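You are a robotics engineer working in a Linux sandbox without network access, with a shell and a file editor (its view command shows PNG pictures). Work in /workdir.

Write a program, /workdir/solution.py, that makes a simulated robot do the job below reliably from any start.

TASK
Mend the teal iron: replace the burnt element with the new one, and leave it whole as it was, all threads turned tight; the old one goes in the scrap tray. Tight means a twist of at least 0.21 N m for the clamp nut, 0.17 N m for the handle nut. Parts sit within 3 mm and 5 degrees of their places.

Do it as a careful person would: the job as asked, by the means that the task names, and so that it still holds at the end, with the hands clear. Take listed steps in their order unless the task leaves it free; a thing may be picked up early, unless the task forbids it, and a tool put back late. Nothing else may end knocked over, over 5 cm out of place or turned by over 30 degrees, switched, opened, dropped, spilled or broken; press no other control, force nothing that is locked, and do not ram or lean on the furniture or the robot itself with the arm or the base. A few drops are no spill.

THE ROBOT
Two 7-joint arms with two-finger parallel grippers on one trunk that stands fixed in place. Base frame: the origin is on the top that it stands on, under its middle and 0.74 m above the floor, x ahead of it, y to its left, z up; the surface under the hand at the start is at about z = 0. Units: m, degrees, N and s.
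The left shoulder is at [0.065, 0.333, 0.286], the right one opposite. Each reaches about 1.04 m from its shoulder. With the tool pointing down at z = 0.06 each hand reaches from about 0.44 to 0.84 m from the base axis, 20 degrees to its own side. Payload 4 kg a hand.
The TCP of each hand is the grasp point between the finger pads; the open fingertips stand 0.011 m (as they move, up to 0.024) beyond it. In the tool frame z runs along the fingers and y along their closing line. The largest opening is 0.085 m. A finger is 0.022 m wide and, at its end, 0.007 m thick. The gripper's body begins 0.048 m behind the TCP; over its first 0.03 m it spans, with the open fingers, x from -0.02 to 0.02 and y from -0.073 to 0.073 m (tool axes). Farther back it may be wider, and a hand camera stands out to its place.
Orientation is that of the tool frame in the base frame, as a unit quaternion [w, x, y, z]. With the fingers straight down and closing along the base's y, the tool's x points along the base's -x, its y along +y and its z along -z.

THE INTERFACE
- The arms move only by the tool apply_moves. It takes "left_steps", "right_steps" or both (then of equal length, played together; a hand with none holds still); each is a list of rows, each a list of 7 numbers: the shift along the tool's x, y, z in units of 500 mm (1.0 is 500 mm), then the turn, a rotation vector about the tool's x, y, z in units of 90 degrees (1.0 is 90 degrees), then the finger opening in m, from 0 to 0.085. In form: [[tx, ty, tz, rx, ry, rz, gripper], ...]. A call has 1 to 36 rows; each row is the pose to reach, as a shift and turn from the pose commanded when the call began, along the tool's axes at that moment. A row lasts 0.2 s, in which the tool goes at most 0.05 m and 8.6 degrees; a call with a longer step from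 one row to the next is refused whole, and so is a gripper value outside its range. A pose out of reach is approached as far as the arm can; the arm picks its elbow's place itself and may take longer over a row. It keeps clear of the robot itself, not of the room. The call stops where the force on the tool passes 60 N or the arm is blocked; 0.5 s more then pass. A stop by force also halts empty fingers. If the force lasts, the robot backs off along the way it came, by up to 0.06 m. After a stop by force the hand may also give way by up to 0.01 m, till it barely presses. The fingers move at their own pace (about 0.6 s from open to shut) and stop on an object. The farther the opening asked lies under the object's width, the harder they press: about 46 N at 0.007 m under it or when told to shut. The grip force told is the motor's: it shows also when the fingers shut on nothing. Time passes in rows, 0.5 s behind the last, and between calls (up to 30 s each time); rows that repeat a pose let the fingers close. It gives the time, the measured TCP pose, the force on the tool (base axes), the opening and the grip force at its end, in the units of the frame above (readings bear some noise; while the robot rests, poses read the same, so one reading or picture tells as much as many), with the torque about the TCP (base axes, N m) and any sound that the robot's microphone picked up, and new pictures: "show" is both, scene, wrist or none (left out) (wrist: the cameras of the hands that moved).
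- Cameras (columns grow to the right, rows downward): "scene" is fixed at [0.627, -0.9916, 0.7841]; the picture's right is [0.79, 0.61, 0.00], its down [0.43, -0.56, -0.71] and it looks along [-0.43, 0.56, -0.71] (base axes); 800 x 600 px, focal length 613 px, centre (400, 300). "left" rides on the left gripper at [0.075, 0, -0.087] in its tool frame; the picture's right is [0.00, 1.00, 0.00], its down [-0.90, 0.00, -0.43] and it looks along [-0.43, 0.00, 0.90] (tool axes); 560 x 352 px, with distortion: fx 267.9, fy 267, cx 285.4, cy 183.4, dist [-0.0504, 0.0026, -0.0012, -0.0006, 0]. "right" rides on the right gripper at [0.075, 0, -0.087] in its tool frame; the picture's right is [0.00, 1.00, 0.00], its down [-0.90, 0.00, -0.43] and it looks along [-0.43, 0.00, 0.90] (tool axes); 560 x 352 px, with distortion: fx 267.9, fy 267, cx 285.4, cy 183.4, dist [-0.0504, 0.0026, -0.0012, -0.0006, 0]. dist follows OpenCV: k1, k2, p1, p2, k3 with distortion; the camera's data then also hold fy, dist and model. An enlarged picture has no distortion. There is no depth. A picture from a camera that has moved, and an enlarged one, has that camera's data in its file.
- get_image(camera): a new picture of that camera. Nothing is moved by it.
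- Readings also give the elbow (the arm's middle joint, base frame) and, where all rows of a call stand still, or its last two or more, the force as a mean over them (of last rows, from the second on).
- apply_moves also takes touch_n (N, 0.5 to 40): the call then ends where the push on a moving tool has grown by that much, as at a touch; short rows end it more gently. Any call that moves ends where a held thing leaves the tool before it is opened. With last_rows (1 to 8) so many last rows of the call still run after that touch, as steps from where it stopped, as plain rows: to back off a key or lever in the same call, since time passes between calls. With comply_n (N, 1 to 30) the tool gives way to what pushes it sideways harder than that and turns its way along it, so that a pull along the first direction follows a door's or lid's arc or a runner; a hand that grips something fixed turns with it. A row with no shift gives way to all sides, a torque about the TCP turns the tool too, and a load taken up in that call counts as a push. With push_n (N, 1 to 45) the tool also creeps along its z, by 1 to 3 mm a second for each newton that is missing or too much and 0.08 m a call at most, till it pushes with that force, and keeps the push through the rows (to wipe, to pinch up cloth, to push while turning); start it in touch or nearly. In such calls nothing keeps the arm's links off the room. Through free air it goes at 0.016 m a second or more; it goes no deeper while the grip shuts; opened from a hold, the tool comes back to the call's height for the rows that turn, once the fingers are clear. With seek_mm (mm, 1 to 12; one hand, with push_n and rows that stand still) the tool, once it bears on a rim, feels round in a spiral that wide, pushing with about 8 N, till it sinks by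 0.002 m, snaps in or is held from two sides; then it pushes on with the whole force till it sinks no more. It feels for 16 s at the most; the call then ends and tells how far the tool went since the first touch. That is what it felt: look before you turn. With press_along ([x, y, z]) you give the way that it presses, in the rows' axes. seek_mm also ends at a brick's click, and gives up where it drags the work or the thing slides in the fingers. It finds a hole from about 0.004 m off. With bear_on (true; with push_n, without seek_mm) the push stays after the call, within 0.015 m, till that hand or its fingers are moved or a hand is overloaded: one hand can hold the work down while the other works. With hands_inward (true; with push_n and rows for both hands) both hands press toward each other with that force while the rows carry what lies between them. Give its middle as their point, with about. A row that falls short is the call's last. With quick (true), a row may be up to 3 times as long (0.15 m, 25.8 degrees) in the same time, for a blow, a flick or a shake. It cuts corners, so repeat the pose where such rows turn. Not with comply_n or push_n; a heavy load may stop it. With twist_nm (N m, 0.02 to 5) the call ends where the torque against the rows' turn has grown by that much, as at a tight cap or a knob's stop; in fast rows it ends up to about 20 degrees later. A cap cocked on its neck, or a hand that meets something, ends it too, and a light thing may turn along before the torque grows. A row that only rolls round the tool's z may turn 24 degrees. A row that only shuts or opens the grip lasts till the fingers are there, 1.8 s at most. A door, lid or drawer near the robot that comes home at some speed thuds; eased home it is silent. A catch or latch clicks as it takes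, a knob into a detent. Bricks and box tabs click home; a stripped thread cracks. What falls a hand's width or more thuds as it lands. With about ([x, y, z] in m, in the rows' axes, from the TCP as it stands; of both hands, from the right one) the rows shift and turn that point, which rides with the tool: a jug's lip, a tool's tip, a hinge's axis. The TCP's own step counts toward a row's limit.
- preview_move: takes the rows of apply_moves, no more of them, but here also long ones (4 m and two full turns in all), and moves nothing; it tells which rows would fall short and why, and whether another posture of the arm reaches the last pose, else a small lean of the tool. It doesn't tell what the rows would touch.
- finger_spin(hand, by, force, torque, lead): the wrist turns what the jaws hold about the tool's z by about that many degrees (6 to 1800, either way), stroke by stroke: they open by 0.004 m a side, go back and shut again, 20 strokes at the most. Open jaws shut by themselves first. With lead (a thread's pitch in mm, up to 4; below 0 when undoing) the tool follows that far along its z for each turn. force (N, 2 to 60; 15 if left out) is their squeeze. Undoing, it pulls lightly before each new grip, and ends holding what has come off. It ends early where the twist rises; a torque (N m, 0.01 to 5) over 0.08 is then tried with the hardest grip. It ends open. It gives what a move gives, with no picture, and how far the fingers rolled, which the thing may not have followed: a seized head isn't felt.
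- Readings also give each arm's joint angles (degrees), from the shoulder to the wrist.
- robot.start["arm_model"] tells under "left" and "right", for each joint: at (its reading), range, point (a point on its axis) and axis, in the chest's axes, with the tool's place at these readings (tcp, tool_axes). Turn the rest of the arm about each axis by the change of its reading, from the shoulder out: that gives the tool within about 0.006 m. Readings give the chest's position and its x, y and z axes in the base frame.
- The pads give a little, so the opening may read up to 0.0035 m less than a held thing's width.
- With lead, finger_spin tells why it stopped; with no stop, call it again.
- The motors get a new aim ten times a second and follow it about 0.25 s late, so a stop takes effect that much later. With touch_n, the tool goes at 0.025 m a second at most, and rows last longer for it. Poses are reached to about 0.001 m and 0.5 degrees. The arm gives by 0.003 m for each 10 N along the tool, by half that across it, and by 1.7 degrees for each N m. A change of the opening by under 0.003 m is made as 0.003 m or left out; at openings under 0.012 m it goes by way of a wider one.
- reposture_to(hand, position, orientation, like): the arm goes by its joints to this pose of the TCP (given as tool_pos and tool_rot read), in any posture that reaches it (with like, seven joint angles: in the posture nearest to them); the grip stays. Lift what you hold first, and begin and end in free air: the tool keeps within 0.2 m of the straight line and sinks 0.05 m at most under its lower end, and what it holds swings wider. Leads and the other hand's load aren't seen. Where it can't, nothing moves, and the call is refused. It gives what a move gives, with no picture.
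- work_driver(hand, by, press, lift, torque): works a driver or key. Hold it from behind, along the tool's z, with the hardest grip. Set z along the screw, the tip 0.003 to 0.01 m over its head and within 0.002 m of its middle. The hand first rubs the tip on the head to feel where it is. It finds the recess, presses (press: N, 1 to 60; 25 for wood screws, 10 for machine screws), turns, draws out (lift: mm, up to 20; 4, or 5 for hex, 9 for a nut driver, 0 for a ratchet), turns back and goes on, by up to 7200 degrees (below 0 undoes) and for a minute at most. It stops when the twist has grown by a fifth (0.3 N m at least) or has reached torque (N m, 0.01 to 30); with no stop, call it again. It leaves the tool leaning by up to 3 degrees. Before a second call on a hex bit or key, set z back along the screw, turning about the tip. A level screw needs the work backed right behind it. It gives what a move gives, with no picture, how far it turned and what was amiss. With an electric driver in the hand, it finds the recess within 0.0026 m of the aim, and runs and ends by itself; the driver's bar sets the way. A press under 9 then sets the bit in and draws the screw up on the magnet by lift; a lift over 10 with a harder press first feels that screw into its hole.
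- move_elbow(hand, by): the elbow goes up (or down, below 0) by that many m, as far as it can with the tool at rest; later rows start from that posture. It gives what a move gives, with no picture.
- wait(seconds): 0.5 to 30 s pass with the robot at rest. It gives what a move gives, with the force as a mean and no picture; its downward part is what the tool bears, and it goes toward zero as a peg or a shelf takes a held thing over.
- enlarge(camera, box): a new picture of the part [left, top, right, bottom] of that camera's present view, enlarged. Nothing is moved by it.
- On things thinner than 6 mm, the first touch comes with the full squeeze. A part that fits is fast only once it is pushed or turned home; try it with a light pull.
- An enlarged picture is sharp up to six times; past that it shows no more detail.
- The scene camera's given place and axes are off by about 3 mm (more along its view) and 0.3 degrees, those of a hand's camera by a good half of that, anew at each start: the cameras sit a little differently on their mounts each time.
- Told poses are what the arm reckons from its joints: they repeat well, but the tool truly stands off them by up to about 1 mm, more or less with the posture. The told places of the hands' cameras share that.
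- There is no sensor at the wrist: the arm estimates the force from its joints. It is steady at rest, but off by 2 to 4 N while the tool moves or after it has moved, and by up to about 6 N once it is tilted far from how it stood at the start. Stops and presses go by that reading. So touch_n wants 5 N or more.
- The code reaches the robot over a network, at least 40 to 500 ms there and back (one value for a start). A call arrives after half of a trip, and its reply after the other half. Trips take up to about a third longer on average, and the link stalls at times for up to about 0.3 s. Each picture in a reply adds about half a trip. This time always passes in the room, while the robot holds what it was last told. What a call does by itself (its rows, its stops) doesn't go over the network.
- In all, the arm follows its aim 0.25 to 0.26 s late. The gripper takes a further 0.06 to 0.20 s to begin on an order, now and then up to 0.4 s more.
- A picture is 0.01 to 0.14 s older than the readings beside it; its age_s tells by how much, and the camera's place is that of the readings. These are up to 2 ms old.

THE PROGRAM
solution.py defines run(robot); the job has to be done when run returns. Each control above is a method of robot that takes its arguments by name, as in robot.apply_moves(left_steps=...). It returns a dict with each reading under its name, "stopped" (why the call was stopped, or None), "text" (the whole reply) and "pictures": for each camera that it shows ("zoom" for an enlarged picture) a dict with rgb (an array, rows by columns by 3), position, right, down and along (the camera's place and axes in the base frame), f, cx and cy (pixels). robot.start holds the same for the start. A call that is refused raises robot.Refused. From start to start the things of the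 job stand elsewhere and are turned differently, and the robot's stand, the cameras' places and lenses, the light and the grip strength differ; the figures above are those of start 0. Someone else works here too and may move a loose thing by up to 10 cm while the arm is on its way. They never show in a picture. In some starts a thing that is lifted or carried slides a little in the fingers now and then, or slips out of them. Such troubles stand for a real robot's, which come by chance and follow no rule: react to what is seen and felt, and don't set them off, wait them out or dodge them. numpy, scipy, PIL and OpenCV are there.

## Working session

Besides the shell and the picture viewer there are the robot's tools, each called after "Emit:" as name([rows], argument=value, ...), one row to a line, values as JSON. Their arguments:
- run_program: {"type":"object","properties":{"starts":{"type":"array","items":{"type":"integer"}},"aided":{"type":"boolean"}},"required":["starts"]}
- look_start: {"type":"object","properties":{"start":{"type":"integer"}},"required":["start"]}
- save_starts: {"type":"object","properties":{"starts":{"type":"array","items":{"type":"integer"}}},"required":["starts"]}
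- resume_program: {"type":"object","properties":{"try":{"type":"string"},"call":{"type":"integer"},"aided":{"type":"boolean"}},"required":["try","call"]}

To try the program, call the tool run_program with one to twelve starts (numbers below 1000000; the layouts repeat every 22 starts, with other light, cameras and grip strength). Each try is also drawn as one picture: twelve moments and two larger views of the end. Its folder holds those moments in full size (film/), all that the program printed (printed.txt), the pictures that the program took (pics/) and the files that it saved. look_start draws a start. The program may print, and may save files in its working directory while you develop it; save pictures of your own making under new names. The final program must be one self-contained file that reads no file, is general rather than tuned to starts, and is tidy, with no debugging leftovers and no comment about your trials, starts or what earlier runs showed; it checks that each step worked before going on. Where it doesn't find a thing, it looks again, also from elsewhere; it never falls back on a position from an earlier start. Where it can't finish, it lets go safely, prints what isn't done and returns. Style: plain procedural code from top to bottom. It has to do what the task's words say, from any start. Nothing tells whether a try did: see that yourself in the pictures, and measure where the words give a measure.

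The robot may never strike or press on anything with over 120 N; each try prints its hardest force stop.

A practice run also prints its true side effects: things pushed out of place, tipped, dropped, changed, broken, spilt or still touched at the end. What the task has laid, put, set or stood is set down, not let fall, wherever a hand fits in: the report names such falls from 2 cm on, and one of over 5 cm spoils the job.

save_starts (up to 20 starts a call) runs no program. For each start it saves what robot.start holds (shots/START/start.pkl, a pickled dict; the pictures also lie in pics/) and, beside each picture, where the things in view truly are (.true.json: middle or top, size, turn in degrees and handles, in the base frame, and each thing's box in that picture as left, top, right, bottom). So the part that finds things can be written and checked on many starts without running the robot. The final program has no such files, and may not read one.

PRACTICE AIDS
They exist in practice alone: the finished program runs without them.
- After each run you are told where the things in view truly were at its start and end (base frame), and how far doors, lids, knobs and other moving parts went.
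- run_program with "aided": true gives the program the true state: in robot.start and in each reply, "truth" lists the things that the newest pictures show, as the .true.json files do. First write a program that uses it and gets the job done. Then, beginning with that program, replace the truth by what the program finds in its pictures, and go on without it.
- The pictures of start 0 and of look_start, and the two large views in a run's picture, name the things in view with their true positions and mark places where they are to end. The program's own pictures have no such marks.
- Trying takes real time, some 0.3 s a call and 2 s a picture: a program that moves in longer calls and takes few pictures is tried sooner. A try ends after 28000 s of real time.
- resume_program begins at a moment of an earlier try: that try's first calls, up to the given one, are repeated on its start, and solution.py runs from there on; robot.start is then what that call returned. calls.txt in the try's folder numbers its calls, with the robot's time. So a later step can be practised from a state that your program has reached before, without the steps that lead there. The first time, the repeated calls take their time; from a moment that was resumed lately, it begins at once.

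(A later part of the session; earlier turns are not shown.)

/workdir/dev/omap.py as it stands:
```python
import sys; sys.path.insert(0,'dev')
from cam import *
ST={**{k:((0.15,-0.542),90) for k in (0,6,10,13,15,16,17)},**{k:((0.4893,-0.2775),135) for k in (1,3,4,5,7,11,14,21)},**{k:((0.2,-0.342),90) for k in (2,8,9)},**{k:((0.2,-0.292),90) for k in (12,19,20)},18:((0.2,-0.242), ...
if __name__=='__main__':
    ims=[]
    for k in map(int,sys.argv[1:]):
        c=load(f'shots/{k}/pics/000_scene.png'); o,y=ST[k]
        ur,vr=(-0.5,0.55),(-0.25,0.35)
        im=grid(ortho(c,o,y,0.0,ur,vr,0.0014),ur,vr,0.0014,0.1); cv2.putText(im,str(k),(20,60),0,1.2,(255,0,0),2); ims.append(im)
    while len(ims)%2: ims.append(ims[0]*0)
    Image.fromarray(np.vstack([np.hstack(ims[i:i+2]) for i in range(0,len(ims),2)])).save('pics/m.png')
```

```bash
cd /workdir; cat src/b_model.py
```

```text
# ---------------------------------------------------------------- the things and their shapes

def boat(rear, tip, half):
    """The outline that the soleplate, hood, element and pressure plate share."""
    t = np.linspace(0, 1, 41)
    side = half * np.where(t < 0.35, 1 - 0.14 * (1 - t / 0.35) ** 2, 1 - 0.98 * (np.abs(t - 0.35) / 0.65) ** 2.1)
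    u = rear + (tip - rear) * t
    return np.r_[np.c_[u, -side], np.c_[u, side][::-1]]


def slab(rear, front, half, corner=0., v=0.):
    """A rectangle with rounded corners."""
    a = np.radians(np.linspace(0, 90, 10) + np.arange(0, 360, 90)[:, None]).ravel()
    u = np.repeat([front - corner, rear + corner, rear + corner, front - corner], 10)
    return np.c_[u + corner * np.cos(a), v + np.repeat([1, 1, -1, -1], 10) * (half - corner) + corner * np.sin(a)]


def disc(radius, u=0., v=0.):
    return slab(u - radius, u + radius, radius, radius, v)


STUD = 0.057        # the studs stand this far before and behind the spindle
STUD_TOP = 0.132
SPINDLE_TOP = 0.072

# Each thing as upright prisms: outline, bottom, top.
NUT = [(disc(0.0125), 0, 0.014)]
ELEMENT = [(boat(-0.0855, 0.0895, 0.0405), 0, 0.003), (slab(-0.085, -0.069, 0.018, 0.002), 0.003, 0.021)]
SOLIDS = {
    'rear nut': NUT, 'front nut': NUT, 'burnt element': ELEMENT, 'new element': ELEMENT,
    'handle': [(slab(-0.074, 0.074, 0.0145, 0.0125), 0.04, 0.058),
               (disc(0.0135, -STUD), 0, 0.04), (disc(0.0135, STUD), 0, 0.04)],
    'knob': [(disc(0.018), 0, 0.014)],
    'hood': [(boat(-0.092, 0.114, 0.0545), 0, 0.034), (slab(-0.0785, 0.0755, 0.021, 0.014), 0.034, 0.046),
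             (slab(-0.106, -0.092, 0.012), 0.017, 0.022)],
    'clamp nut': [(disc(0.014), 0, 0.013)],
    'plate': [(boat(-0.0665, 0.0865, 0.029), 0, 0.011)],
    'sole': [(boat(-0.0935, 0.1155, 0.056), 0.008, 0.016), (disc(0.003), 0.016, SPINDLE_TOP),
             (disc(0.003, -STUD), 0.016, STUD_TOP), (disc(0.003, STUD), 0.016, STUD_TOP)],
    'jig': [(slab(-0.125, 0.13, 0.08), 0, 0.008), (boat(-0.109, 0.115, 0.071), 0.008, 0.016)],
    'tray': [(slab(-0.1075, 0.1075, 0.0575, 0.012), 0, 0.022)],
}
TRAY_FLOOR = 0.004
LEAFLET = np.array([[-0.21, -0.0965, 0], [0.21, -0.0965, 0], [0.21, 0.06, 0.265], [-0.21, 0.06, 0.265]])

# Each part's place on the iron, in the order in which they come off.
SEAT = {'rear nut': pose(-STUD, z=0.12), 'front nut': pose(STUD, z=0.12), 'handle': pose(z=0.062),
        'knob': pose(z=0.062), 'hood': pose(z=0.016), 'clamp nut': pose(z=0.03), 'plate': pose(z=0.019),
        'burnt element': pose(z=0.016), 'new element': pose(z=0.016)}
ROUND = ('rear nut', 'front nut', 'clamp nut', 'knob')
PITCH = {'rear nut': 0.001, 'front nut': 0.001, 'clamp nut': 0.00125}

# How each part is gripped: where along it, how high the fingertips end, its width there, and the opening.
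GRIP = {'rear nut': (0, 0.0025, 0.025, 0.038), 'front nut': (0, 0.0025, 0.025, 0.038),
        'handle': (0, 0.036, 0.029, 0.05), 'knob': (0, 0.002, 0.036, 0.05), 'hood': (0, 0.0365, 0.042, 0.06),
        'clamp nut': (0, 0.004, 0.028, 0.04), 'plate': (-0.012, 0.003, 0.058, 0.072),
        'burnt element': (-0.077, 0.0045, 0.036, 0.05), 'new element': (-0.077, 0.0045, 0.036, 0.05)}

# The bench, from the jig that is fixed to it: its front edge, and as boxes (from, to, front, back, height)
# the neighbours' work, and the wall with their leaflets.
BENCH_EDGE = -0.18
KITS = [(0.335, 0.52, 0.025, 0.065, 0.014), (0.354, 0.52, 0.042, 0.048, 0.082), (0.405, 0.52, -0.12, 0, 0.042), (-0.5, -0.365, -0.13, 0.16, 0.075)]
BACKDROP = [(-0.8, 1.0, 0.5, 0.5, 0.9), (0.47, 0.9, 0.26, 0.45, 0.26), (-0.8, -0.4, 0.24, 0.45, 0.26),
            (-0.8, -0.52, -0.12, 0.16, 0.14), (0.54, 0.9, -0.12, 0.2, 0.07)]


def spaced(outline, step):
    """Points at even steps round an outline, and its direction there."""
    loop = np.r_[outline, outline[:1]]
    way = np.r_[0, np.cumsum(np.linalg.norm(np.diff(loop, axis=0), axis=1) + 1e-9)]
    count = max(8, int(way[-1] / step))
    at = (np.arange(count) + 0.5) * way[-1] / count
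    before, after = (np.c_[np.interp(at + d, way, loop[:, 0]), np.interp(at + d, way, loop[:, 1])]
                     for d in (-2e-4, 2e-4))
    return (before + after) / 2, (after - before) / np.linalg.norm(after - before, axis=1)[:, None]


def filling(outline, step, inset=0.):
    """A grid of points inside an outline."""
    low, high = outline.min(0), outline.max(0)
    axes = [np.linspace(a, b, int((b - a) / step) + 3)[1:-1] for a, b in zip(low, high)]
    contour = (outline * 1000).astype(np.float32)
    return np.array([p for p in itertools.product(*axes)
                     if cv2.pointPolygonTest(contour, (p[0] * 1000, p[1] * 1000), True) >= inset * 1000]).reshape(-1, 2)


def at_height(points, z):
    return np.c_[points, np.full(len(points), z)]


def skin(solids, step=0.008):
    """Points on the walls and tops of prisms."""
    points = []
    for outline, bottom, top in solids:
        rim = spaced(outline, step)[0]
        points += [at_height(rim, z) for z in np.linspace(top, bottom, int((top - bottom) / step) + 2)]
        points.append(at_height(filling(outline, step), top))
    return np.concatenate(points)


SKIN = {name: skin(solids) for name, solids in SOLIDS.items()}
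SKIN['tray'] = np.concatenate([at_height(spaced(SOLIDS['tray'][0][0], 0.006)[0], z) for z in (0.008, 0.015, 0.022)])
SKIN['leaflet'] = np.linspace(np.linspace(*LEAFLET[:2], 29), np.linspace(*LEAFLET[:1:-1], 29), 21).reshape(-1, 3)
SKIN['kits'] = skin([(slab(a, b, (d - c) / 2, v=(c + d) / 2), 0, h) for a, b, c, d, h in KITS], 0.014)
SKIN['backdrop'] = skin([(slab(a, b, (d - c) / 2, v=(c + d) / 2), 0, h) for a, b, c, d, h in BACKDROP], 0.055)
MARGIN = {'sole': 0.001, 'jig': 0.001, 'leaflet': 0.012, 'kits': 0.008, 'backdrop': 0.035}
TRUNK = skin([(disc(0.052), 0, 0.06), (slab(-0.1, 0.095, 0.03), 0.06, 0.11), (slab(-0.07, 0.025, 0.02), 0.11, 0.9)], 0.02)


def finger_end(opening):
    """How far the fingertips stand beyond the TCP."""
    return np.sqrt(0.05715 ** 2 - (opening / 2 - 0.0049) ** 2) - 0.0325


def hand_boxes(opening):
    """The hand as boxes in the tool frame: the fingers first, then the body and the camera."""
    y, end, knuckle = opening / 2, finger_end(opening), 0.063 + 0.13 * opening
    finger = np.array([[[-0.011, y, end - 0.02], [0.011, y + 0.0075, end]],
                       [[-0.011, y, end - 0.04], [0.011, y + 0.02, end - 0.02]],
                       [[-0.019, y - 0.005, -0.048], [0.019, y + 0.032, end - 0.04]]])
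    body = [[[-0.02, -knuckle, -0.095], [0.02, knuckle, -0.048]], [[-0.037, -0.03, -0.14], [0.037, 0.03, -0.097]],
            [[-0.054, -0.017, -0.116], [-0.033, 0.017, -0.08]], [[0.063, -0.017, -0.111], [0.096, 0.017, -0.079]],
            [[0.03, -0.012, -0.125], [0.07, 0.012, -0.1]], [[0.03, -0.047, -0.16], [0.075, 0.047, -0.137]]]
    return np.sort(np.r_[finger, finger * [1, -1, 1], body], axis=1)


def corners(boxes):
    return np.array([list(itertools.product(*box.T)) for box in boxes])


def gripping(name, spin, lean):
    """The tool's pose in a part's frame: the jaws close level, and the hand leans about their line."""
    along, tip, width, _ = GRIP[name]
    if 'element' in name and spin % 180:
        tip += 0.004
    sine = np.sin(np.radians(lean))
    return (pose(along, 0, tip + 0.011 * abs(sine), spin) @ pose(0.007 * sine, pitch=-lean, roll=180)
            @ pose(z=-finger_end(width)))
```

```bash
cd /workdir; cat src/c_plan.py
```

```text
# ---------------------------------------------------------------- planning

def joints(hand):
    return np.radians(NOW[hand + '_joint angles'])


def arm_balls(hand, q):
    """The arm from the upper arm to the gripper as balls: their middles for many postures, and their radii."""
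    T, points, _ = forward(hand, q)
    shoulder, elbow, wrist = points[:, 1], points[:, 3], points[:, 5]
    middles = np.r_[np.linspace(shoulder, elbow, 9)[3:], np.linspace(elbow, wrist, 8)[1:],
                    np.linspace(wrist, T[:, :3, 3] - 0.135 * T[:, :3, 2], 6)[1:]]
    return middles.transpose(1, 0, 2), np.r_[[0.049] * 5, 0.068, [0.043] * 6, 0.056, [0.04] * 5]


def column(hand):
    return np.linspace(ARM[hand]['points'][0, :3] * [1, 1, 0], ARM[hand]['shoulder'], 15)


def obstacles(hand, but=(), other=None):
    """What a hand has to keep off, as points with a radius each; other: the other arm's posture and opening."""
    far = OTHER[hand]
    q, opening = other or (ARM[far]['rest'], WIDE)
    middles, radii = arm_balls(far, q[None])
    boxes = hand_boxes(opening)
    gripper = np.r_[corners(boxes).reshape(-1, 3), boxes.mean(1)]
    groups = [(middles[0], radii + np.r_[[0.02] * 15, 0.017, 0.012, 0.006]), (moved(forward(far, q[None])[0][0], gripper), 0.01),
              (column(far), 0.064), (column(hand), 0.064), (TRUNK, 0.015)]
    for name, T in PLACE.items():
        if name not in but:
            groups.append((moved(T, SKIN[name]), MARGIN.get(name, 0.001 if name in FITTED else 0.006)))
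    return (np.concatenate([points for points, _ in groups]).astype(np.float32),
            np.concatenate([np.broadcast_to(radius, len(points)) for points, radius in groups]).astype(np.float32))


def boxes_clear(T, boxes, cloud):
    """For each pose T, whether the boxes that ride on it keep off the bench top and the obstacles."""
    low, high = boxes[:, 0], boxes[:, 1]
    middle, half = (low.min(0) + high.max(0)) / 2, (high.max(0) - low.min(0)) / 2
    points, radii = cloud
    clear = T[:, 2, 3] + np.minimum(T[:, None, 2, :3] * low, T[:, None, 2, :3] * high).sum(2).min(1) > 0.001
    centres = moved(T, middle[None])[:, 0].astype(np.float32)
    reach = np.linalg.norm(half) + radii
    near = (points ** 2).sum(1) - 2 * centres @ points.T + (centres ** 2).sum(1)[:, None] < reach ** 2
    for k in np.flatnonzero(clear):
        local, radius = (points[near[k]] - T[k, :3, 3]) @ T[k, :3, :3], radii[near[k]]
        close = (np.abs(local - middle) < half + radius[:, None]).all(1)
        outside = np.maximum(np.maximum(low - local[close, None], local[close, None] - high), 0)
        clear[k] = ((outside ** 2).sum(2).min(1) > radius[close] ** 2).all()
    return clear


def arm_clear(hand, q, cloud, spare=0.):
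    middles, sizes = arm_balls(hand, q)
    sizes = sizes + spare * (np.arange(len(sizes)) < 14)
    points, radii = cloud
    high = points[:, 2] + radii > (middles[..., 2] - sizes).min()
    gaps = np.linalg.norm(middles[:, :, None].astype(np.float32) - points[high], axis=-1) - radii[high]
    return (gaps > sizes[:, None]).all() and (middles[..., 2] > sizes).all()


def divided(paths, step=0.02, turn=12):
    """Paths of key poses, all cut into the same short steps."""
    pieces = [paths[:, :1]]
    for a, b in zip(paths.transpose(1, 0, 2), paths.transpose(1, 0, 2)[1:]):
        count = max(np.linalg.norm((b - a)[:, :3], axis=1).max() / step, np.abs(b - a)[:, 3:].max() / turn)
        pieces.append(np.linspace(a, b, int(count) + 2, axis=1)[:, 1:])
    return np.concatenate(pieces, 1)


def first_clear(hand, paths, opening, cloud, start=None, also=None):
    """The number of the first path that the arm can follow without touching, and the posture to begin it in."""
    paths = np.asarray(paths, float)
    if not len(paths):
        return None
    boxes = hand_boxes(opening)
    swings = (0, -25, 25, -50, 50) if start is None else (0,)
    hopeful = np.flatnonzero(within_reach(hand, matrices(paths)).all(1))[:600]
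    for batch in np.array_split(hopeful, [8, 40, 120, 240, 360, 480]):
        if not len(batch):
            break
        T = matrices(divided(paths[batch]))
        q = postures(hand, T[:, 0], swings) if start is None else np.tile(start, (len(T), 1))
        sound, track = np.ones(len(q), bool), []
        for goals in np.repeat(T, len(swings), axis=0).transpose(1, 0, 2, 3):
            q, miss = inverse(hand, goals, q, 2)
            sound &= (miss < 0.004) & within_limits(hand, q)
            track.append(q)
        tracks = np.stack(track, 1).reshape(len(T), len(swings), -1, 7)
        for number, poses, ways, fine in zip(batch, T, tracks, sound.reshape(len(T), -1)):
            if fine.any() and (also is None or also(number)) and boxes_clear(poses, boxes, cloud).all():
                for way in sorted(ways[fine], key=lambda way: np.abs(way[:, 2]).max()):
                    if arm_clear(hand, way[::2], cloud) and (start is not None or arm_clear(hand, way[:1], cloud, 0.012)):
                        return number, way[0]
    return None


def joint_line_clear(hand, a, b, cloud):
    """Whether the arm can go straight in its joints from a to b."""
    q = np.linspace(a, b, int(np.abs(b - a).max() / 0.06) + 4)[1:-1]
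    T, points, _ = forward(hand, q)
    upper_arm = np.linspace(points[:, 1], points[:, 3], 6, axis=1)
    T[:, 2, 3] -= 0.015 * np.sin(np.linspace(0, np.pi, len(T))) ** 2
    return (arm_clear(hand, q[::2], cloud) and np.linalg.norm(upper_arm - moved(T, np.array([[0, 0, -0.05]])), axis=2).min() > 0.13
            and boxes_clear(T, hand_boxes(ARM[hand]['opening']), cloud).all())


def plan_travel(hand, goal, cloud):
    """Postures that lead through free air to the goal: two trees of them are grown till they meet."""
    start = joints(hand)
    if joint_line_clear(hand, start, goal, cloud):
        return [goal]
    trees = [[[start]], [[goal]]]
    for count in range(1500):
        mine, theirs = trees[count % 2], trees[1 - count % 2]
        branch = mine[RANDOM.integers(len(mine))]
        q = branch[-1] + RANDOM.uniform(0.1, 0.5) * RANDOM.normal([0, -0.5, 0, -0.2, 0, 0, 0], [0.6, 0.3, 0.6, 0.4, 0.7, 0.5, 0.9])
        if within_limits(hand, q) and joint_line_clear(hand, branch[-1], q, cloud):
            mine.append(branch + [q])
            nearest = min(theirs, key=lambda way: np.abs(way[-1] - q).sum())
            if joint_line_clear(hand, q, nearest[-1], cloud):
                way = (mine[-1] + nearest[::-1])[::1 if count % 2 == 0 else -1]
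                for k in range(len(way) - 2, 0, -1):
                    if joint_line_clear(hand, way[k - 1], way[k + 1], cloud):
                        del way[k]
                return way[1:]
    raise Trouble('no free way for the %s arm' % hand)


def rest_posture(hand):
    """A posture with the hand high up and swung away from the iron."""
    arm = ARM[hand]
    bearings = np.radians([-80, -60, -40, -20, 0, 20, 40])
    q = np.zeros((len(bearings), 7)) + np.radians([0, 0, 0, 85, 0, 95, 0])
    q[:, 0] = arm['side'] * bearings
    tools = forward(hand, q)[0][:, :3, 3]
    local = moved(np.linalg.inv(PLACE['jig']), tools)
    return q[np.argmax(np.minimum(np.hypot(0.8 * local[:, 0], local[:, 1]), 0.6) - 5 * np.maximum(local[:, 1] - 0.22, 0))]


def by_reach(point):
    """The hands, with the one first that reaches a point best."""
    return sorted(HANDS, key=lambda hand: abs(np.linalg.norm((point - ARM[hand]['shoulder'])[:2]) - 0.47))


def grips(name):
    """The ways to grip a part, and what each costs."""
    if name in ROUND:
        ways = list(itertools.product(range(0, 360, 30), (0, 6, -6, 14, -14, 24, -24)))
    elif 'element' in name:
        ways = [(spin, way * lean) for spin, way in ((0, 1), (180, -1)) for lean in (12, 18, 24, 30, 37, 44, 52, 0, -13, -26)]
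        ways += itertools.product((90, 270), (0, 14, -14, 28, -28, 42))
    else:
        ways = list(itertools.product((0, 180), (0, 5, -5, 12, -12, 20, -20, 30, -30)))
    return np.array([gripping(name, *way) for way in ways]), np.array([abs(lean) / 8 + 0.3 * (lean < 0) for _, lean in ways])


def over_iron(name, T):
    return np.linalg.norm((T - PLACE['sole'] @ SEAT[name])[:2, 3]) < 0.008 and T[2, 3] > 0.01


def can_grip(hand, name, T, cloud):
    """Whether the hand can come down to each of the poses T, with its fingers open for that part."""
    fine = within_reach(hand, T) & within_reach(hand, matrices(hovering(numbers(T))))
    for height in (0, 0.03, 0.06):
        fine[fine] = boxes_clear(pose(z=height) @ T[fine], hand_boxes(GRIP[name][3]), cloud)
    return fine


def plan_carry(hand, name, goals, helper=None, hold=None):
    """A clear route that takes a part up, across and down to one of the goals; given a hold, from where it is held.

    The route's key poses are: above the part, at it, lifted, half way, over the goal, at it, and above it."""
    cloud, told = obstacles(hand, [name]), ARM[hand]['told']
    if hold is None:
        start = PLACE[name]
        holds, costs = grips(name)
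        fine = can_grip(hand, name, start @ holds, obstacles(hand, [name], helper))
        holds, costs = holds[fine], costs[fine] + np.abs(wrapped(numbers(start @ holds[fine])[:, 3] - told[3])) / 150
    else:
        start, holds, costs = matrices(told) @ np.linalg.inv(hold), hold[None], np.zeros(1)
    if name in PITCH:
        goals = [pose(*goal[:3, 3], numbers(start)[3] + spin) for goal in goals for spin in (0, 45, -45, 90, -90, 150, -150)]
    goals = np.array(goals)
    grip_of, goal_of = np.nonzero(can_grip(hand, name, (goals @ holds[:, None]).reshape(-1, 4, 4), cloud).reshape(-1, len(goals)))
    if not len(grip_of):
        return None
    top = SPINDLE_TOP if name in ('knob', 'clamp nut') else STUD_TOP
    lowest = np.array([max(top + 0.014 if over_iron(name, T) else T[2, 3] + 0.035 for T in (start, goal)) for goal in goals])
    pair, long_way, extra, bulge = np.array(list(itertools.product(
        range(len(grip_of)), (0, 1), (0, 0.06, 0.12), (0, 0.04, -0.04, 0.1, -0.1)))).T
    grip_of, goal_of = grip_of[pair.astype(int)], goal_of[pair.astype(int)]
    a = numbers(start @ holds[grip_of], told)
    b = numbers(goals[goal_of] @ holds[grip_of], a)
    b[:, 3] -= long_way * np.copysign(360, b[:, 3] - a[:, 3])
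    lifted = raised(a, lowest[goal_of] + extra - start[2, 3])
    over = raised(b, lowest[goal_of] + extra - goals[goal_of, 2, 3])
    aside = (b - a)[:, [1, 0]] * [-1, 1]
    half_way = (lifted + over) / 2
    half_way[:, :2] += bulge[:, None] * aside / (np.linalg.norm(aside, axis=1)[:, None] + 1e-6)
    paths = np.stack([hovering(a), a, lifted, half_way, over, b, hovering(b)], 1)
    turn = np.abs(b[:, 3] - a[:, 3])
    costs = costs[grip_of] + turn / 70 + 30 * extra + 15 * np.abs(bulge)
    order = [k for k in np.argsort(costs) if turn[k] < 275]
    body = np.array([[[*outline.min(0), bottom], [*outline.max(0), top]] for outline, bottom, top in SOLIDS[name]])

    def part_clear(number):
        T = matrices(divided(paths[order[number], None, 2:5])[0]) @ np.linalg.inv(holds[grip_of[order[number]]])
        on_bench = moved(np.linalg.inv(PLACE['jig']), T[:, :3, 3])[:, 1].min() > BENCH_EDGE
        return on_bench and boxes_clear(T, body + [[-0.004], [0.004]], cloud).all()

    if hold is None:
        found = first_clear(hand, paths[order], GRIP[name][3], cloud, also=part_clear)
    else:
        found = first_clear(hand, paths[order, 1:], GRIP[name][3], cloud, joints(hand), part_clear)
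    if not found:
        return None
    k = order[found[0]]
    return dict(hand=hand, posture=found[1], keys=paths[k], hold=holds[grip_of[k]], goal=goals[goal_of[k]], cost=costs[k])


def plan_move(name, goals):
    """The better hand's route that brings a part to one of the goals."""
    routes = []
    for handicap, hand in enumerate(by_reach(PLACE['sole'][:3, 3])):
        if not routes or routes[0]['cost'] > 2:
            route = plan_carry(hand, name, goals)
            if route:
                routes.append(dict(route, cost=route['cost'] + handicap))
    return min(routes, key=lambda route: route['cost'], default=None)


def free_spots(name, yaws):
    """Free places on the bench for a part, and what each costs."""
    taken = [moved(T, SKIN[other]) for other, T in [*PLACE.items(), *SPOT.items()] if other != name]
    taken += [moved(PLACE['tray'], at_height(filling(SOLIDS['tray'][0][0], 0.015), 0)), TRUNK]
    taken += [at_height(filling(disc(0.056, *column(hand)[0, :2]), 0.015), 0) for hand in HANDS]
    taken.append(moved(PLACE['leaflet'], at_height(filling(slab(-0.21, 0.21, 0.2, v=0.11), 0.02), 0)))
    tree = cKDTree(np.concatenate(taken)[:, :2])
    along, _, _, opening = GRIP[name]
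    fingers = disc(opening / 2 + 0.004)[::4] if name in ROUND else slab(along - 0.011, along + 0.011, opening / 2)[::10]
    room = at_height(np.concatenate([spaced(outline, 0.015)[0] for outline, _, _ in SOLIDS[name]] + [fingers]), 0)
    grid = np.array([(u, v, 0, yaw, 0, 0) for u in np.arange(-0.34, 0.34, 0.01)
                     for v in np.arange(BENCH_EDGE + 0.03, 0.36, 0.01) for yaw in yaws])
    grid = grid[tree.query((PLACE['jig'] @ matrices(grid))[:, :2, 3])[0] > 0.02]
    spots = PLACE['jig'] @ matrices(grid)
    gap = tree.query(moved(spots, room)[..., :2], distance_upper_bound=0.04)[0].min(1)
    edge = moved(matrices(grid), room)[..., 1].min(1) - BENCH_EDGE
    posts = cKDTree([[0, 0]] + [column(hand)[0, :2] for hand in HANDS]).query(spots[:, :2, 3])[0]
    in_line = np.abs(grid[:, 1]) < 0.06
    cost = (np.hypot(grid[:, 0], grid[:, 1]) - 4 * np.minimum(gap, 0.03) - 2 * np.minimum(edge, 0.06)
            - 3 * np.minimum(posts, 0.13) + 0.06 * in_line + np.abs(wrapped(grid[:, 3])) / 1500)
    if WANTED and 'element' not in name:
        cost += 0.3 * (cKDTree(WANTED).query(moved(spots, room)[..., :2], distance_upper_bound=0.02)[0].min(1) < 0.015)
    free = (gap > 0.009) & (edge > -0.022)
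    spots, cost = spots[free], cost[free]
    if name == 'plate':
        on_hood = (SPOT if 'hood' in FITTED else PLACE)['hood'] @ pose(-0.008, z=SOLIDS['hood'][1][2])
        spots, cost = np.r_[spots, [on_hood]], np.r_[cost, -0.2]
    return spots, cost


def plan_parking(name, hands=None, helper=None):
    """A route to a free spot for a part: to the one kept for it, if that is still free."""
    spots, cost = free_spots(name, (0,) if name in ROUND else range(0, 360, 30))
    if name in SPOT:
        cost -= np.linalg.norm(spots[:, :3, 3] - SPOT[name][:3, 3], axis=1) < 0.005
    for hand in hands or by_reach(PLACE[name][:3, 3]):
        holds, costs = grips(name)
        fine = can_grip(hand, name, PLACE[name] @ holds, obstacles(hand, [name], helper))
        T = spots[:, None] @ holds[fine]
        reached = within_reach(hand, T, 0.004) & within_reach(hand, pose(z=0.14) @ T, 0.004)
        total = cost + np.where(reached, costs[fine] / 10, np.inf).min(1, initial=np.inf)
        left, routes = [k for k in np.argsort(total) if total[k] < np.inf], []
        for _ in range(15):
            if left and all(total[left[0]] + 0.1 < route['cost'] for route in routes):
                route = plan_carry(hand, name, [spots[left[0]]], helper)
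                if route:
                    routes.append(dict(route, cost=cost[left[0]] + route['cost'] / 10))
                left = [k for k in left if np.abs(spots[k] - spots[left[0]]).max() > 0.025]
        if routes:
            return min(routes, key=lambda route: route['cost'])
    return None


def without(names, plan, *args):
    """What a planner gives once those parts are off the iron."""
    away = {name: PLACE.pop(name) for name in names if name in FITTED}
    route = plan(*args)
    PLACE.update(away)
    return route


def plan_staging(name, goals):
    """A route to a spot from which a hand can bring a part to one of the goals, once the iron is open for it."""
    spots, cost = free_spots(name, range(0, 360, 20))
    holds, now, above = grips(name)[0], PLACE[name], list(SEAT)[:list(SEAT).index(name)]
    clouds = {hand: obstacles(hand, [name]) for hand in HANDS}
    legs = [{hand: holds[can_grip(hand, name, now @ holds, clouds[hand])] for hand in HANDS},
            {hand: holds[np.any([can_grip(hand, name, goal @ holds, without(above, obstacles, hand, [name]))
                                 for goal in goals], 0)] for hand in HANDS}]
    for leg in legs:
        cost[~np.any([within_reach(hand, spots[:, None] @ leg[hand], 0.005).any(1) for hand in HANDS], 0)] = np.inf
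    left, tries = [k for k in np.argsort(cost) if cost[k] < np.inf], 0
    while left and tries < 30:
        spot = spots[left[0]]
        left = [k for k in left if np.abs(spots[k] - spot).max() > 0.015]
        if all(any(can_grip(hand, name, spot @ leg[hand], clouds[hand]).any() for hand in HANDS) for leg in legs):
            tries += 1
            PLACE[name] = spot
            onward = without(above, plan_move, name, goals)
            PLACE[name] = now
            route = onward and plan_move(name, [spot])
            if route:
                return route
    return None


def tray_goals():
    return [PLACE['tray'] @ pose(z=TRAY_FLOOR, yaw=yaw) @ pose(-0.002) for yaw in (0, 180)]


def keep_spots():
    """Share out the bench before anything is laid on it: room for the elements' ways, then the largest part first."""
    order = list(SEAT)
    for name, goals in (('burnt element', tray_goals()), ('new element', [PLACE['sole'] @ SEAT['new element']])):
        route = without(order[:order.index(name)], plan_move, name, goals)
        if route:
            boxes = hand_boxes(GRIP[name][3])
            hand = moved(matrices(route['keys'][[1, 5]]), np.r_[corners(boxes).reshape(-1, 3), boxes.mean(1)]).reshape(-1, 3)
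            WANTED.extend(hand[hand[:, 2] < 0.07, :2])
    for name in ('hood', 'plate', 'handle', 'knob', 'clamp nut', 'front nut', 'rear nut'):
        route = without(order[:order.index(name)], plan_parking, name)
        if not route:
            raise Trouble('no spot to lay the %s' % name)
        SPOT[name] = route['goal']


def plan_strokes(name, way):
    """The longest clear stroke for turning a nut that way (1 undoes): the hand, its key poses and its posture."""
    nut, opening = pose(*PLACE[name][:3, 3]), GRIP[name][3]
    best = None
    for handicap, hand in enumerate(by_reach(nut[:3, 3])):
        cloud, options = obstacles(hand, [name]), []
        for lean in (0, 4, -4, 9, -9, 15, -15, 24, -24):
            spins = numbers(PLACE['sole'])[3] + way * np.arange(0, 360, 10)
            T = np.array([nut @ gripping(name, spin, lean) for spin in spins])
            free = within_reach(hand, T) & boxes_clear(T, hand_boxes(opening), cloud)
            for first, count in itertools.product(range(36), (24, 18, 12, 10, 8, 6)):
                if free[(first + np.arange(count + 1)) % 36].all():
                    angles = spins[first] + way * np.linspace(0, 10 * count, 13)
                    turns = np.outer(angles, [0, 0, 0, 1, 0, 0]) + [0, 0, 0, 0, 0, 180]
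                    keys = list(numbers(nut @ matrices(turns * [0, 0, 0, 1, 0, 0]) @ gripping(name, 0, lean), turns))
                    options.append((handicap * 0.3 + 10 / count + abs(lean) / 30, [hovering(keys[0])] + keys))
        options = sorted((option for option in options if not best or option[0] < best[0]), key=lambda option: option[0])
        found = first_clear(hand, [keys for _, keys in options], opening, cloud)
        if found:
            best = options[found[0]][0], hand, np.array(options[found[0]][1]), found[1]
    if not best:
        raise Trouble('no room to turn the %s' % name)
    return best[1:]


def plan_knob():
    """A way for one hand to press on the hood, and a route for the other to take the knob meanwhile."""
    deck, plinth = SOLIDS['hood'][0][2], SOLIDS['hood'][1][2]
    for hand in by_reach(PLACE['knob'][:3, 3]):
        helper, alone = OTHER[hand], plan_parking('knob', [hand])
        if not alone:
            continue
        points, radii = obstacles(helper)
        middles, sizes = arm_balls(hand, np.r_[[alone['posture']], inverse(hand, matrices([alone['keys'][1]]), alone['posture'][None], 10)[0]])
        cloud = np.r_[points, middles[0], middles[1]].astype(np.float32), np.r_[radii, sizes, sizes]
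        for spots, opening in (([(0.038, 0, plinth), (-0.038, 0, plinth)], 0.024),
                               ([(u, v, deck) for u in (0.022, -0.022) for v in (0.034, -0.034)], 0)):
            options = []
            for lean, (u, v, z), yaw in itertools.product((-45, 55, 45, 62, -36), spots, range(0, 360, 10)):
                if opening == 0 or yaw % 180 == 0:
                    tip = PLACE['hood'] @ pose(u, v, z + 0.003, yaw, -lean, 180)
                    touch = tip @ pose(0.011 * np.sign(lean), 0, -finger_end(opening))
                    options.append([numbers(touch @ pose(z=-0.09)), numbers(touch)])
            for _ in range(4):
                found = first_clear(helper, options, opening, cloud)
                if not found:
                    break
                keys, options = options[found[0]], options[found[0] + 1:]
                pressing = inverse(helper, matrices([keys[1]]), found[1][None], 10)[0][0]
                route = plan_parking('knob', [hand], (pressing, opening))
                if route and arm_clear(hand, route['posture'][None], obstacles(hand, other=(pressing, opening))):
                    return dict(hand=helper, keys=keys, opening=opening, posture=found[1]), route
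    raise Trouble('no way to hold the hood down')


def plan_view(point, distance, hands=None):
    """A hand, a pose and a posture from which its camera looks down at a point."""
    for hand in hands or by_reach(point):
        options = []
        for yaw, slant in itertools.product(range(0, 360, 30), (15, 0, 30, 42)):
            camera = pose(*point, yaw, slant, 180) @ pose(z=-distance)
            six = numbers(camera @ pose(pitch=25.5) @ pose(-0.075, 0, 0.087))
            options.append((abs(slant - 12) / 20 + abs(wrapped(yaw - ARM[hand]['told'][3])) / 120, [six]))
        options = [keys for _, keys in sorted(options, key=lambda option: option[0])]
        points, radii = obstacles(hand)
        found = first_clear(hand, options, WIDE, (points, radii + 0.015))
        if found:
            return hand, options[found[0]][0], found[1]
    return None
```

```bash
cd /workdir; cat dev/offline.py; cat /tmp/h.py; cat dev/part1.py
```

```text
import re,sys,time,json,pickle
sys.path.insert(0,'/workdir/dev')
from omap import ST
for f in ('a_kin','b_model','c_plan'): exec(compile(open(f'/workdir/src/{f}.py').read(),f,'exec'))
np.set_printoptions(precision=3,suppress=True,linewidth=200)
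def setup(k):
    s=pickle.load(open(f'/workdir/shots/{k}/start.pkl','rb')); NOW.clear(); NOW.update(s); PLACE.clear(); SPOT.clear(); WANTED.clear(); FITTED.clear()
    T={}
    for c in ('scene','left','right'):
        for t in json.load(open(f'/workdir/shots/{k}/pics/000_{c}.true.json'))['things']:
            if t['name']=='leaflet' and t['name'] in T and np.linalg.norm(np.array(t['centre'][:2])-ST[k][0])>np.linalg.norm(np.array(T['leaflet']['centre'][:2])-ST[k][0]): continue
            T[t['name']]=t
    PLACE['jig']=PLACE['sole']=PLACE['kits']=PLACE['backdrop']=pose(*ST[k][0],0,ST[k][1])
    for n in list(SEAT)[:-1]: PLACE[n]=PLACE['sole']@SEAT[n]; FITTED.add(n)
    t=T['new element']; PLACE['new element']=pose(*t['centre'][:2],0,t['yaw'])@pose(-0.002)
    t=T.get('scrap tray',dict(top=(PLACE['jig']@pose(-0.22,0.0))[:3,3],yaw=ST[k][1])); PLACE['tray']=pose(*t.get('top',t.get('centre'))[:2],0,t['yaw']+90)
    t=T.get('leaflet'); 
    if t is None or np.linalg.norm(np.array(t['centre'][:2])-ST[k][0])>0.45: PLACE['leaflet']=PLACE['jig']@pose(-0.03,0.33)
    else: PLACE['leaflet']=pose(*t['centre'][:2],0,t['yaw'])
    for h in HANDS:
        ARM[h]=read_arm(s,h); ARM[h]['opening']=WIDE; ARM[h]['told']=numbers(forward(h,joints(h)[None])[0][0]); ARM[h]['rest']=rest_posture(h)
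DBG={}
def loc(T): 
    n=numbers(np.linalg.inv(PLACE['jig'])@T); return f'({n[0]:.2f},{n[1]:.2f},{n[3]:.0f})'
def goto(h,q,other=None):
    if other is None:
        o=OTHER[h]
        if np.abs(joints(o)-ARM[o]['rest']).max()>0.01:
            w=plan_travel(o,ARM[o]['rest'],obstacles(o,(),(joints(h),ARM[h]['opening']))); NOW[o+'_joint angles']=np.degrees(ARM[o]['rest']); ARM[o]['told']=numbers(forward(o,joints(o)[None])[0][0])
    DBG.update(h=h,q=q); w=plan_travel(h,q,obstacles(h,(),(joints(OTHER[h]),ARM[OTHER[h]]['opening']))); NOW[h+'_joint angles']=np.degrees(q); return len(w)
def follow(h,keys):
    q=joints(h)[None]
    for T in matrices(divided(np.array([keys]))[0]): q=inverse(h,T[None],q,3)[0]
    NOW[h+'_joint angles']=np.degrees(q[0]); ARM[h]['told']=np.array(keys[-1])
def do(name,r,other=None):
    n=goto(r['hand'],r['posture'],other); follow(r['hand'],r['keys']); PLACE[name]=r['goal']; ARM[r['hand']]['opening']=GRIP[name][3]
    (FITTED.add if over_iron(name,r['goal']) else FITTED.discard)(name)
    k=np.array(r['keys']); out.append(f"{name[:7]}:{r['hand'][0]}{'*'*(n-1)} l{-k[1,4]:.0f} t{k[5,3]-k[1,3]:.0f} z{(matrices(k[2])@np.linalg.inv(r['hold']))[2,3]:.2f}{'b' if np.abs(k[3]-(k[2]+k[4])/2).max()>0.01 else ''}"+('' if name in FITTED else loc(r['goal'])))
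def strokes(name,way):
    h,keys,q=plan_strokes(name,way); n=goto(h,q); follow(h,np.r_[keys,keys[::-1]]); out.append(f"[{name[:5]} {h[0]}{'*'*(n-1)} l{-keys[1,4]:.0f} s{abs(keys[-1,3]-keys[1,3]):.0f}]")
anyhand=plan_move
def draw(k):
    im=np.full((380,560,3),255,np.uint8); J=np.linalg.inv(PLACE['jig'])
    def dots(P,c):
        for u,v,z in moved(J,P):
            if z<0.3: cv2.circle(im,(int(280+u*620),int(250-v*620)),1,c,-1)
    for n,T in PLACE.items(): dots(moved(T,SKIN[n]),(0,0,0) if n in('kits','backdrop','leaflet') else (0,0,255) if n=='tray' else (0,160,0) if 'element' in n else (150,150,150))
    for n,T in SPOT.items(): dots(moved(T,SKIN[n]),(255,0,0))
    dots(TRUNK,(200,0,200))
    for h in HANDS: dots(at_height(disc(0.046,*column(h)[0,:2]),0),(200,0,200))
    cv2.line(im,(0,int(250+0.18*620)),(560,int(250+0.18*620)),(0,0,0)); cv2.putText(im,str(k),(10,30),0,1,(0,0,255),2); cv2.imwrite(f'/tmp/plan{k:02d}.png',im)
if __name__=='__main__':
  for k in map(int,sys.argv[1:]):
    setup(k); out=[]; t0=time.time()
    try:
        g=[PLACE['sole']@SEAT['new element']]; r=without(list(SEAT)[:8],plan_move,'new element',g); r2=None if r else plan_staging('new element',g)
        if r2: out.append('STAGE'); do('new element',r2)
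        elif not r: out.append('NO STAGING')
        keep_spots(); out.append(f'spots {time.time()-t0:.0f}s')
        for name in list(SEAT)[:7]:
            if name in PITCH: strokes(name,1); PLACE[name]=PLACE[name]@pose(z=0.007)
            if name=='knob':
                p,r=plan_knob(); h=p['hand']; keys=p['keys']; ARM[h]['opening']=p['opening']
                goto(h,p['posture']); follow(h,keys); out.append(f'<hold {h[0]} {loc(matrices(keys[1]))} l{-keys[1][4]:.0f} o{p["opening"]}>')
                goto(r['hand'],r['posture'],1); follow(r['hand'],r['keys'][:3]); follow(h,keys[::-1]); goto(h,ARM[h]['rest'],1); NOW[r['hand']+'_joint angles']=np.degrees(r['posture']); do(name,r)
            else: do(name,plan_parking(name))
        draw(k)
        for name,goals in (('burnt element',[PLACE['tray']@pose(z=TRAY_FLOOR,yaw=y)@pose(-0.002) for y in (0,180)]),('new element',[PLACE['sole']@SEAT['new element']])):
            r=anyhand(name,goals)
            if not r:
                r=plan_staging(name,goals)
                if r: out.append('LATE STAGE'); do(name,r); r=anyhand(name,goals)
            if not r: out.append(f'NO DIRECT {name} {loc(PLACE[name])}'); PLACE[name]=goals[0]; FITTED.discard(name) if 'burnt' in name else FITTED.add(name)
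            else: do(name,r)
        for name in list(SEAT)[6::-1]:
            r=anyhand(name,[PLACE['sole']@SEAT[name]@pose(z=0.007*(name in PITCH))])
            if not r: raise Trouble('no way back '+name)
            do(name,r)
            if name in PITCH: strokes(name,-1); PLACE[name]=PLACE['sole']@SEAT[name]
    except Trouble as e: draw(k); out.append('FAILED '+str(e)+(f" {np.degrees(joints(DBG['h'])).round()} {np.degrees(DBG['q']).round()}" if 'free way' in str(e) else ''))
    open(f'/tmp/off{k}.txt','w').write(' '.join(out)); print(k,f'{time.time()-t0:.0f}s',' '.join(o for o in out if o.startswith(('STAGE','NO','LATE','FAIL','<','new','spots','burnt')) or re.search(r'l-?[23]\d|s[68]0',o)),flush=True)
import sys; sys.argv=['x']; exec(open('/workdir/dev/offline.py').read().replace("__name__=='__main__'","0"))
def who(T,boxes,hand,but,other=None):
    res=[]
    full=dict(PLACE)
    base=obstacles(hand,list(full),other)
    for i,b in enumerate(boxes):
        if not boxes_clear(T,b[None],base).all(): res.append(f'robot/table{i}')
        for n in full:
            if n in but: continue
            P=moved(full[n],SKIN[n]).astype(np.float32); m=0.001 if n in FITTED or n in('sole','jig') else 0.02 if n=='bench' else 0.008
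            if not boxes_clear(T,b[None],(P,np.full(len(P),m,np.float32))).all(): res.append(f'{n}{i}')
    return res
def run(robot):
    init(robot); h='right'
    F=frame((0.4896,-0.2777),135); R=down(315)
    def tz(n): return [(t['centre'],t['yaw'],t['tilt']) for t in truth() if n in t['name']]
    def rd(): return S['r']['right_tool_pos'],S['r']['right_wrist_force'],S['r']['right_ft_torque'][2],S['r']['right_gripper_width']
    S['cmd'][h]=(F(-0.012,0,0.042),R)
    grip(h,0); go(h,(F(-0.012,0,0.057),R),hold=1,step=0.005); go(h,(F(-0.012,0,0.042),R),hold=1,step=0.005)
    Q=down(315,0,4)
    grip(h,0.076); go(h,(F(-0.016,0.006,0.045),Q))
    go(h,(F(-0.016,0.006,0.028),Q),touch_n=5,step=0.002)
    shift(h,(0,0,0.0015)); grip(h,0)
    grip(h,0.076); go(h,(F(-0.016,0.006,0.045),Q),(F(-0.012,0,0.042),R)); grip(h,0)
    shift(h,(0,0,0.13),step=0.015,hold=2); t=tz('burnt'); log('>> burnt',t); assert t[0][0][2]<0.04
    go(h,(F(0.22,0.07,0.172),R),step=0.02); lower(h,0.023); grip(h,0.072); shift(h,(0,0,0.18))
    def pinch(G,yaw,z):
        R=down(yaw,12); return G(-0.078,0,z+0.0065)-R[:,2]*0.023,R
    p,R=pinch(F,135,0.016)
    go(h,(F(0,0,0.22),down(315)),(F(0,0,0.22),down(405)),(p+Z*0.15,R),grip=0.048)
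    go(h,(p+Z*0.11-R[:,2]*0.0,R),(p+Z*0.01,R),(p,R),step=0.015,hold=2); grip(h,0)
    shift(h,(0,0,0.13),step=0.015,hold=2)
    p,R=pinch(frame((0.703,-0.429),36),36,0.004)
    go(h,(p+Z*0.15,R),step=0.03); lower(h,p[2]); grip(h,0.048); shift(h,(0,0,0.18))
    G=frame(np.array([0.348,-0.031])-0.002*Rz(-67)[:2,0],-67)
    p,R=pinch(G,-67,0)
    go(h,(F(0,0,0.22),down(315)),(p+Z*0.15,R))
    go(h,(p,R),step=0.02,hold=2); grip(h,0)
    shift(h,(0,0,0.16),step=0.02)
    p,R=pinch(F,135,0.016)
    go(h,(F(0.03,0,0.2),down(30,12)),(p+Z*0.13,R),step=0.03,turn=6,hold=2)
    go(h,(p+Z*0.10,R),step=0.002,touch_n=5); go(h,(p-Z*0.005,R),step=0.005,touch_n=6); t=tz('new'); log('>> new',t); assert t[0][0][2]<0.03
    grip(h,0.048); shift(h,(0,0,0.16),step=0.02)
    R=down(315)
    def fetch(p,g,z):
        go(h,(p*[1,1,0]+Z*0.2,R),grip=g); go(h,(p+Z*0.09,R),hold=2); zoom(h,p-Z*0.02,0.1); go(h,(p,R),step=0.02,hold=1); grip(h,0); go(h,(p*[1,1,0]+Z*z,R),step=0.02)
    go(h,(F(0,0,0.22),down(405)))
    fetch(F(0.22,0.07,0.0235),0.072,0.18)
    go(h,(F(-0.012,0,0.18),R),(F(-0.012,0,0.165),R),step=0.02,hold=2)
    go(h,(F(-0.012,0,0.035),R),step=0.004,touch_n=6); t=tz('pressure'); log('>> plate',t); assert t[0][0][2]<0.026
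    grip(h,0.072); shift(h,(0,0,0.15))
    F=frame((0.4893,-0.2774),135)
    def screw(p,a,b,op,pitch,name,lim,steps):
        if S['r']['right_tool_pos'][2]>(0.065 if name=='clamp' else 0.155):
            r=play(h,[(*S['cmd'][h],0)]*2,push_n=6,seek_mm=2); log('>> seek',tz(name),rd(),r['stopped'])
        p=np.r_[p[:2],S['r']['right_tool_pos'][2]]; y=315
        go(h,(p,down(y))); play(h,roll(p,y,a,0))
        p=p-Z*0.001
        for i in range(lim):
            dz=-pitch*(a-b)/360
            r=play(h,roll(p,a,b,0,dz=dz,per=15),twist_nm=0.3); p=p+Z*dz
            log('>> stroke',i,[t[0][2] for t in tz(name)],rd())
            if r['stopped']: break
            grip(h,op); play(h,roll(p,b,a,op)); grip(h,0)
        call('wait',seconds=0.5); log('>> held',rd()); grip(h,op); call('wait',seconds=0.5); log('>> tight',tz(name),rd())
        y=yaw_of(h); y+=360*round(((a+b)/2-y)/360)
        p=S['cmd'][h][0]; play(h,roll(p,y,315,op)); grip(h,0); y=315
        for i in range(steps):
            r=play(h,roll(p,y,y-3,0)+[(p,down(y-3),0)]*2); y-=3; log('>> step',y,[t[1] for t in tz(name)],rd()[2],'heard' in r['text'])
        grip(h,op); call('wait',seconds=0.5); log('>> open',rd()); shift(h,(0,0,0.2-p[2]))
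    fetch(F(0.17,0,0.026),0.04,0.18)
    go(h,(F(0,0,0.18),R),(F(0,0,0.105),R),step=0.02,hold=2)
    go(h,(F(0,0,0.05),R),step=0.002,touch_n=6); t=tz('clamp'); log('>> clamp',t,rd()); assert t[0][0][2]<0.06
    screw(F(0,0,0),375,255,0.038,0.00125,'clamp',27,6)
    fetch(F(0.03,0.15,0.059),0.06,0.21)
    go(h,(F(0,0,0.21),R),step=0.02,hold=2); go(h,(F(0,0,0.16),R),step=0.005,touch_n=6); zoom(h,F(-0.03,0,0.15),0.08)
    r=go(h,(F(0,0,0.068),R),step=0.004,touch_n=6); t=tz('hood'); log('>> hood',t,rd()); assert t[0][0][2]<0.041
    grip(h,0.06); shift(h,(0,0,0.13))
    fetch(F(0.155,-0.13,0.0245),0.05,0.19)
    go(h,(F(0,0,0.19),R),(F(0,0,0.11),R),step=0.02,hold=2); go(h,(F(0,0,0.08),R),step=0.002,touch_n=6); log('>> knob',tz('knob'),rd())
    r=play(h,[(*S['cmd'][h],0)]*2,push_n=30,seek_mm=2); log('>> seek',tz('knob'),rd(),r['stopped'],'heard' in r['text'])
    shift(h,(0,0,0.002),hold=2); log('>> pull',tz('knob'),rd()); shift(h,(0,0,0.002),hold=2); log('>> pull',tz('knob'),rd()); shift(h,(0,0,-0.003))
    grip(h,0.05); shift(h,(0,0,0.12))
    fetch(F(-0.06,-0.13,0.06),0.05,0.21)
    go(h,(F(0,0,0.21),R),step=0.02,hold=2); zoom(h,F(-0.03,0,0.2),0.06); go(h,(F(0,0,0.115),R),step=0.003,touch_n=6); t=tz('iron handle'); log('>> handle',t,rd()); assert t[0][0][2]<0.093
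    grip(h,0.05); shift(h,(0,0,0.08))
    for k,u in enumerate((-0.057,0.057)):
        fetch(F(0.05+0.05*k,-0.13,0.0265),0.036,0.19)
        go(h,(F(u,0,0.19),R),(F(u,0,0.165),R),step=0.02,hold=2); zoom(h,F(u,0,0.14),0.03)
        go(h,(F(u,0,0.14),R),step=0.002,touch_n=6); log('>> nut',tz('handle nut'),rd())
        screw(F(u,0,0),515,235,0.036,0.001,'handle nut',11,6+14*k)
```

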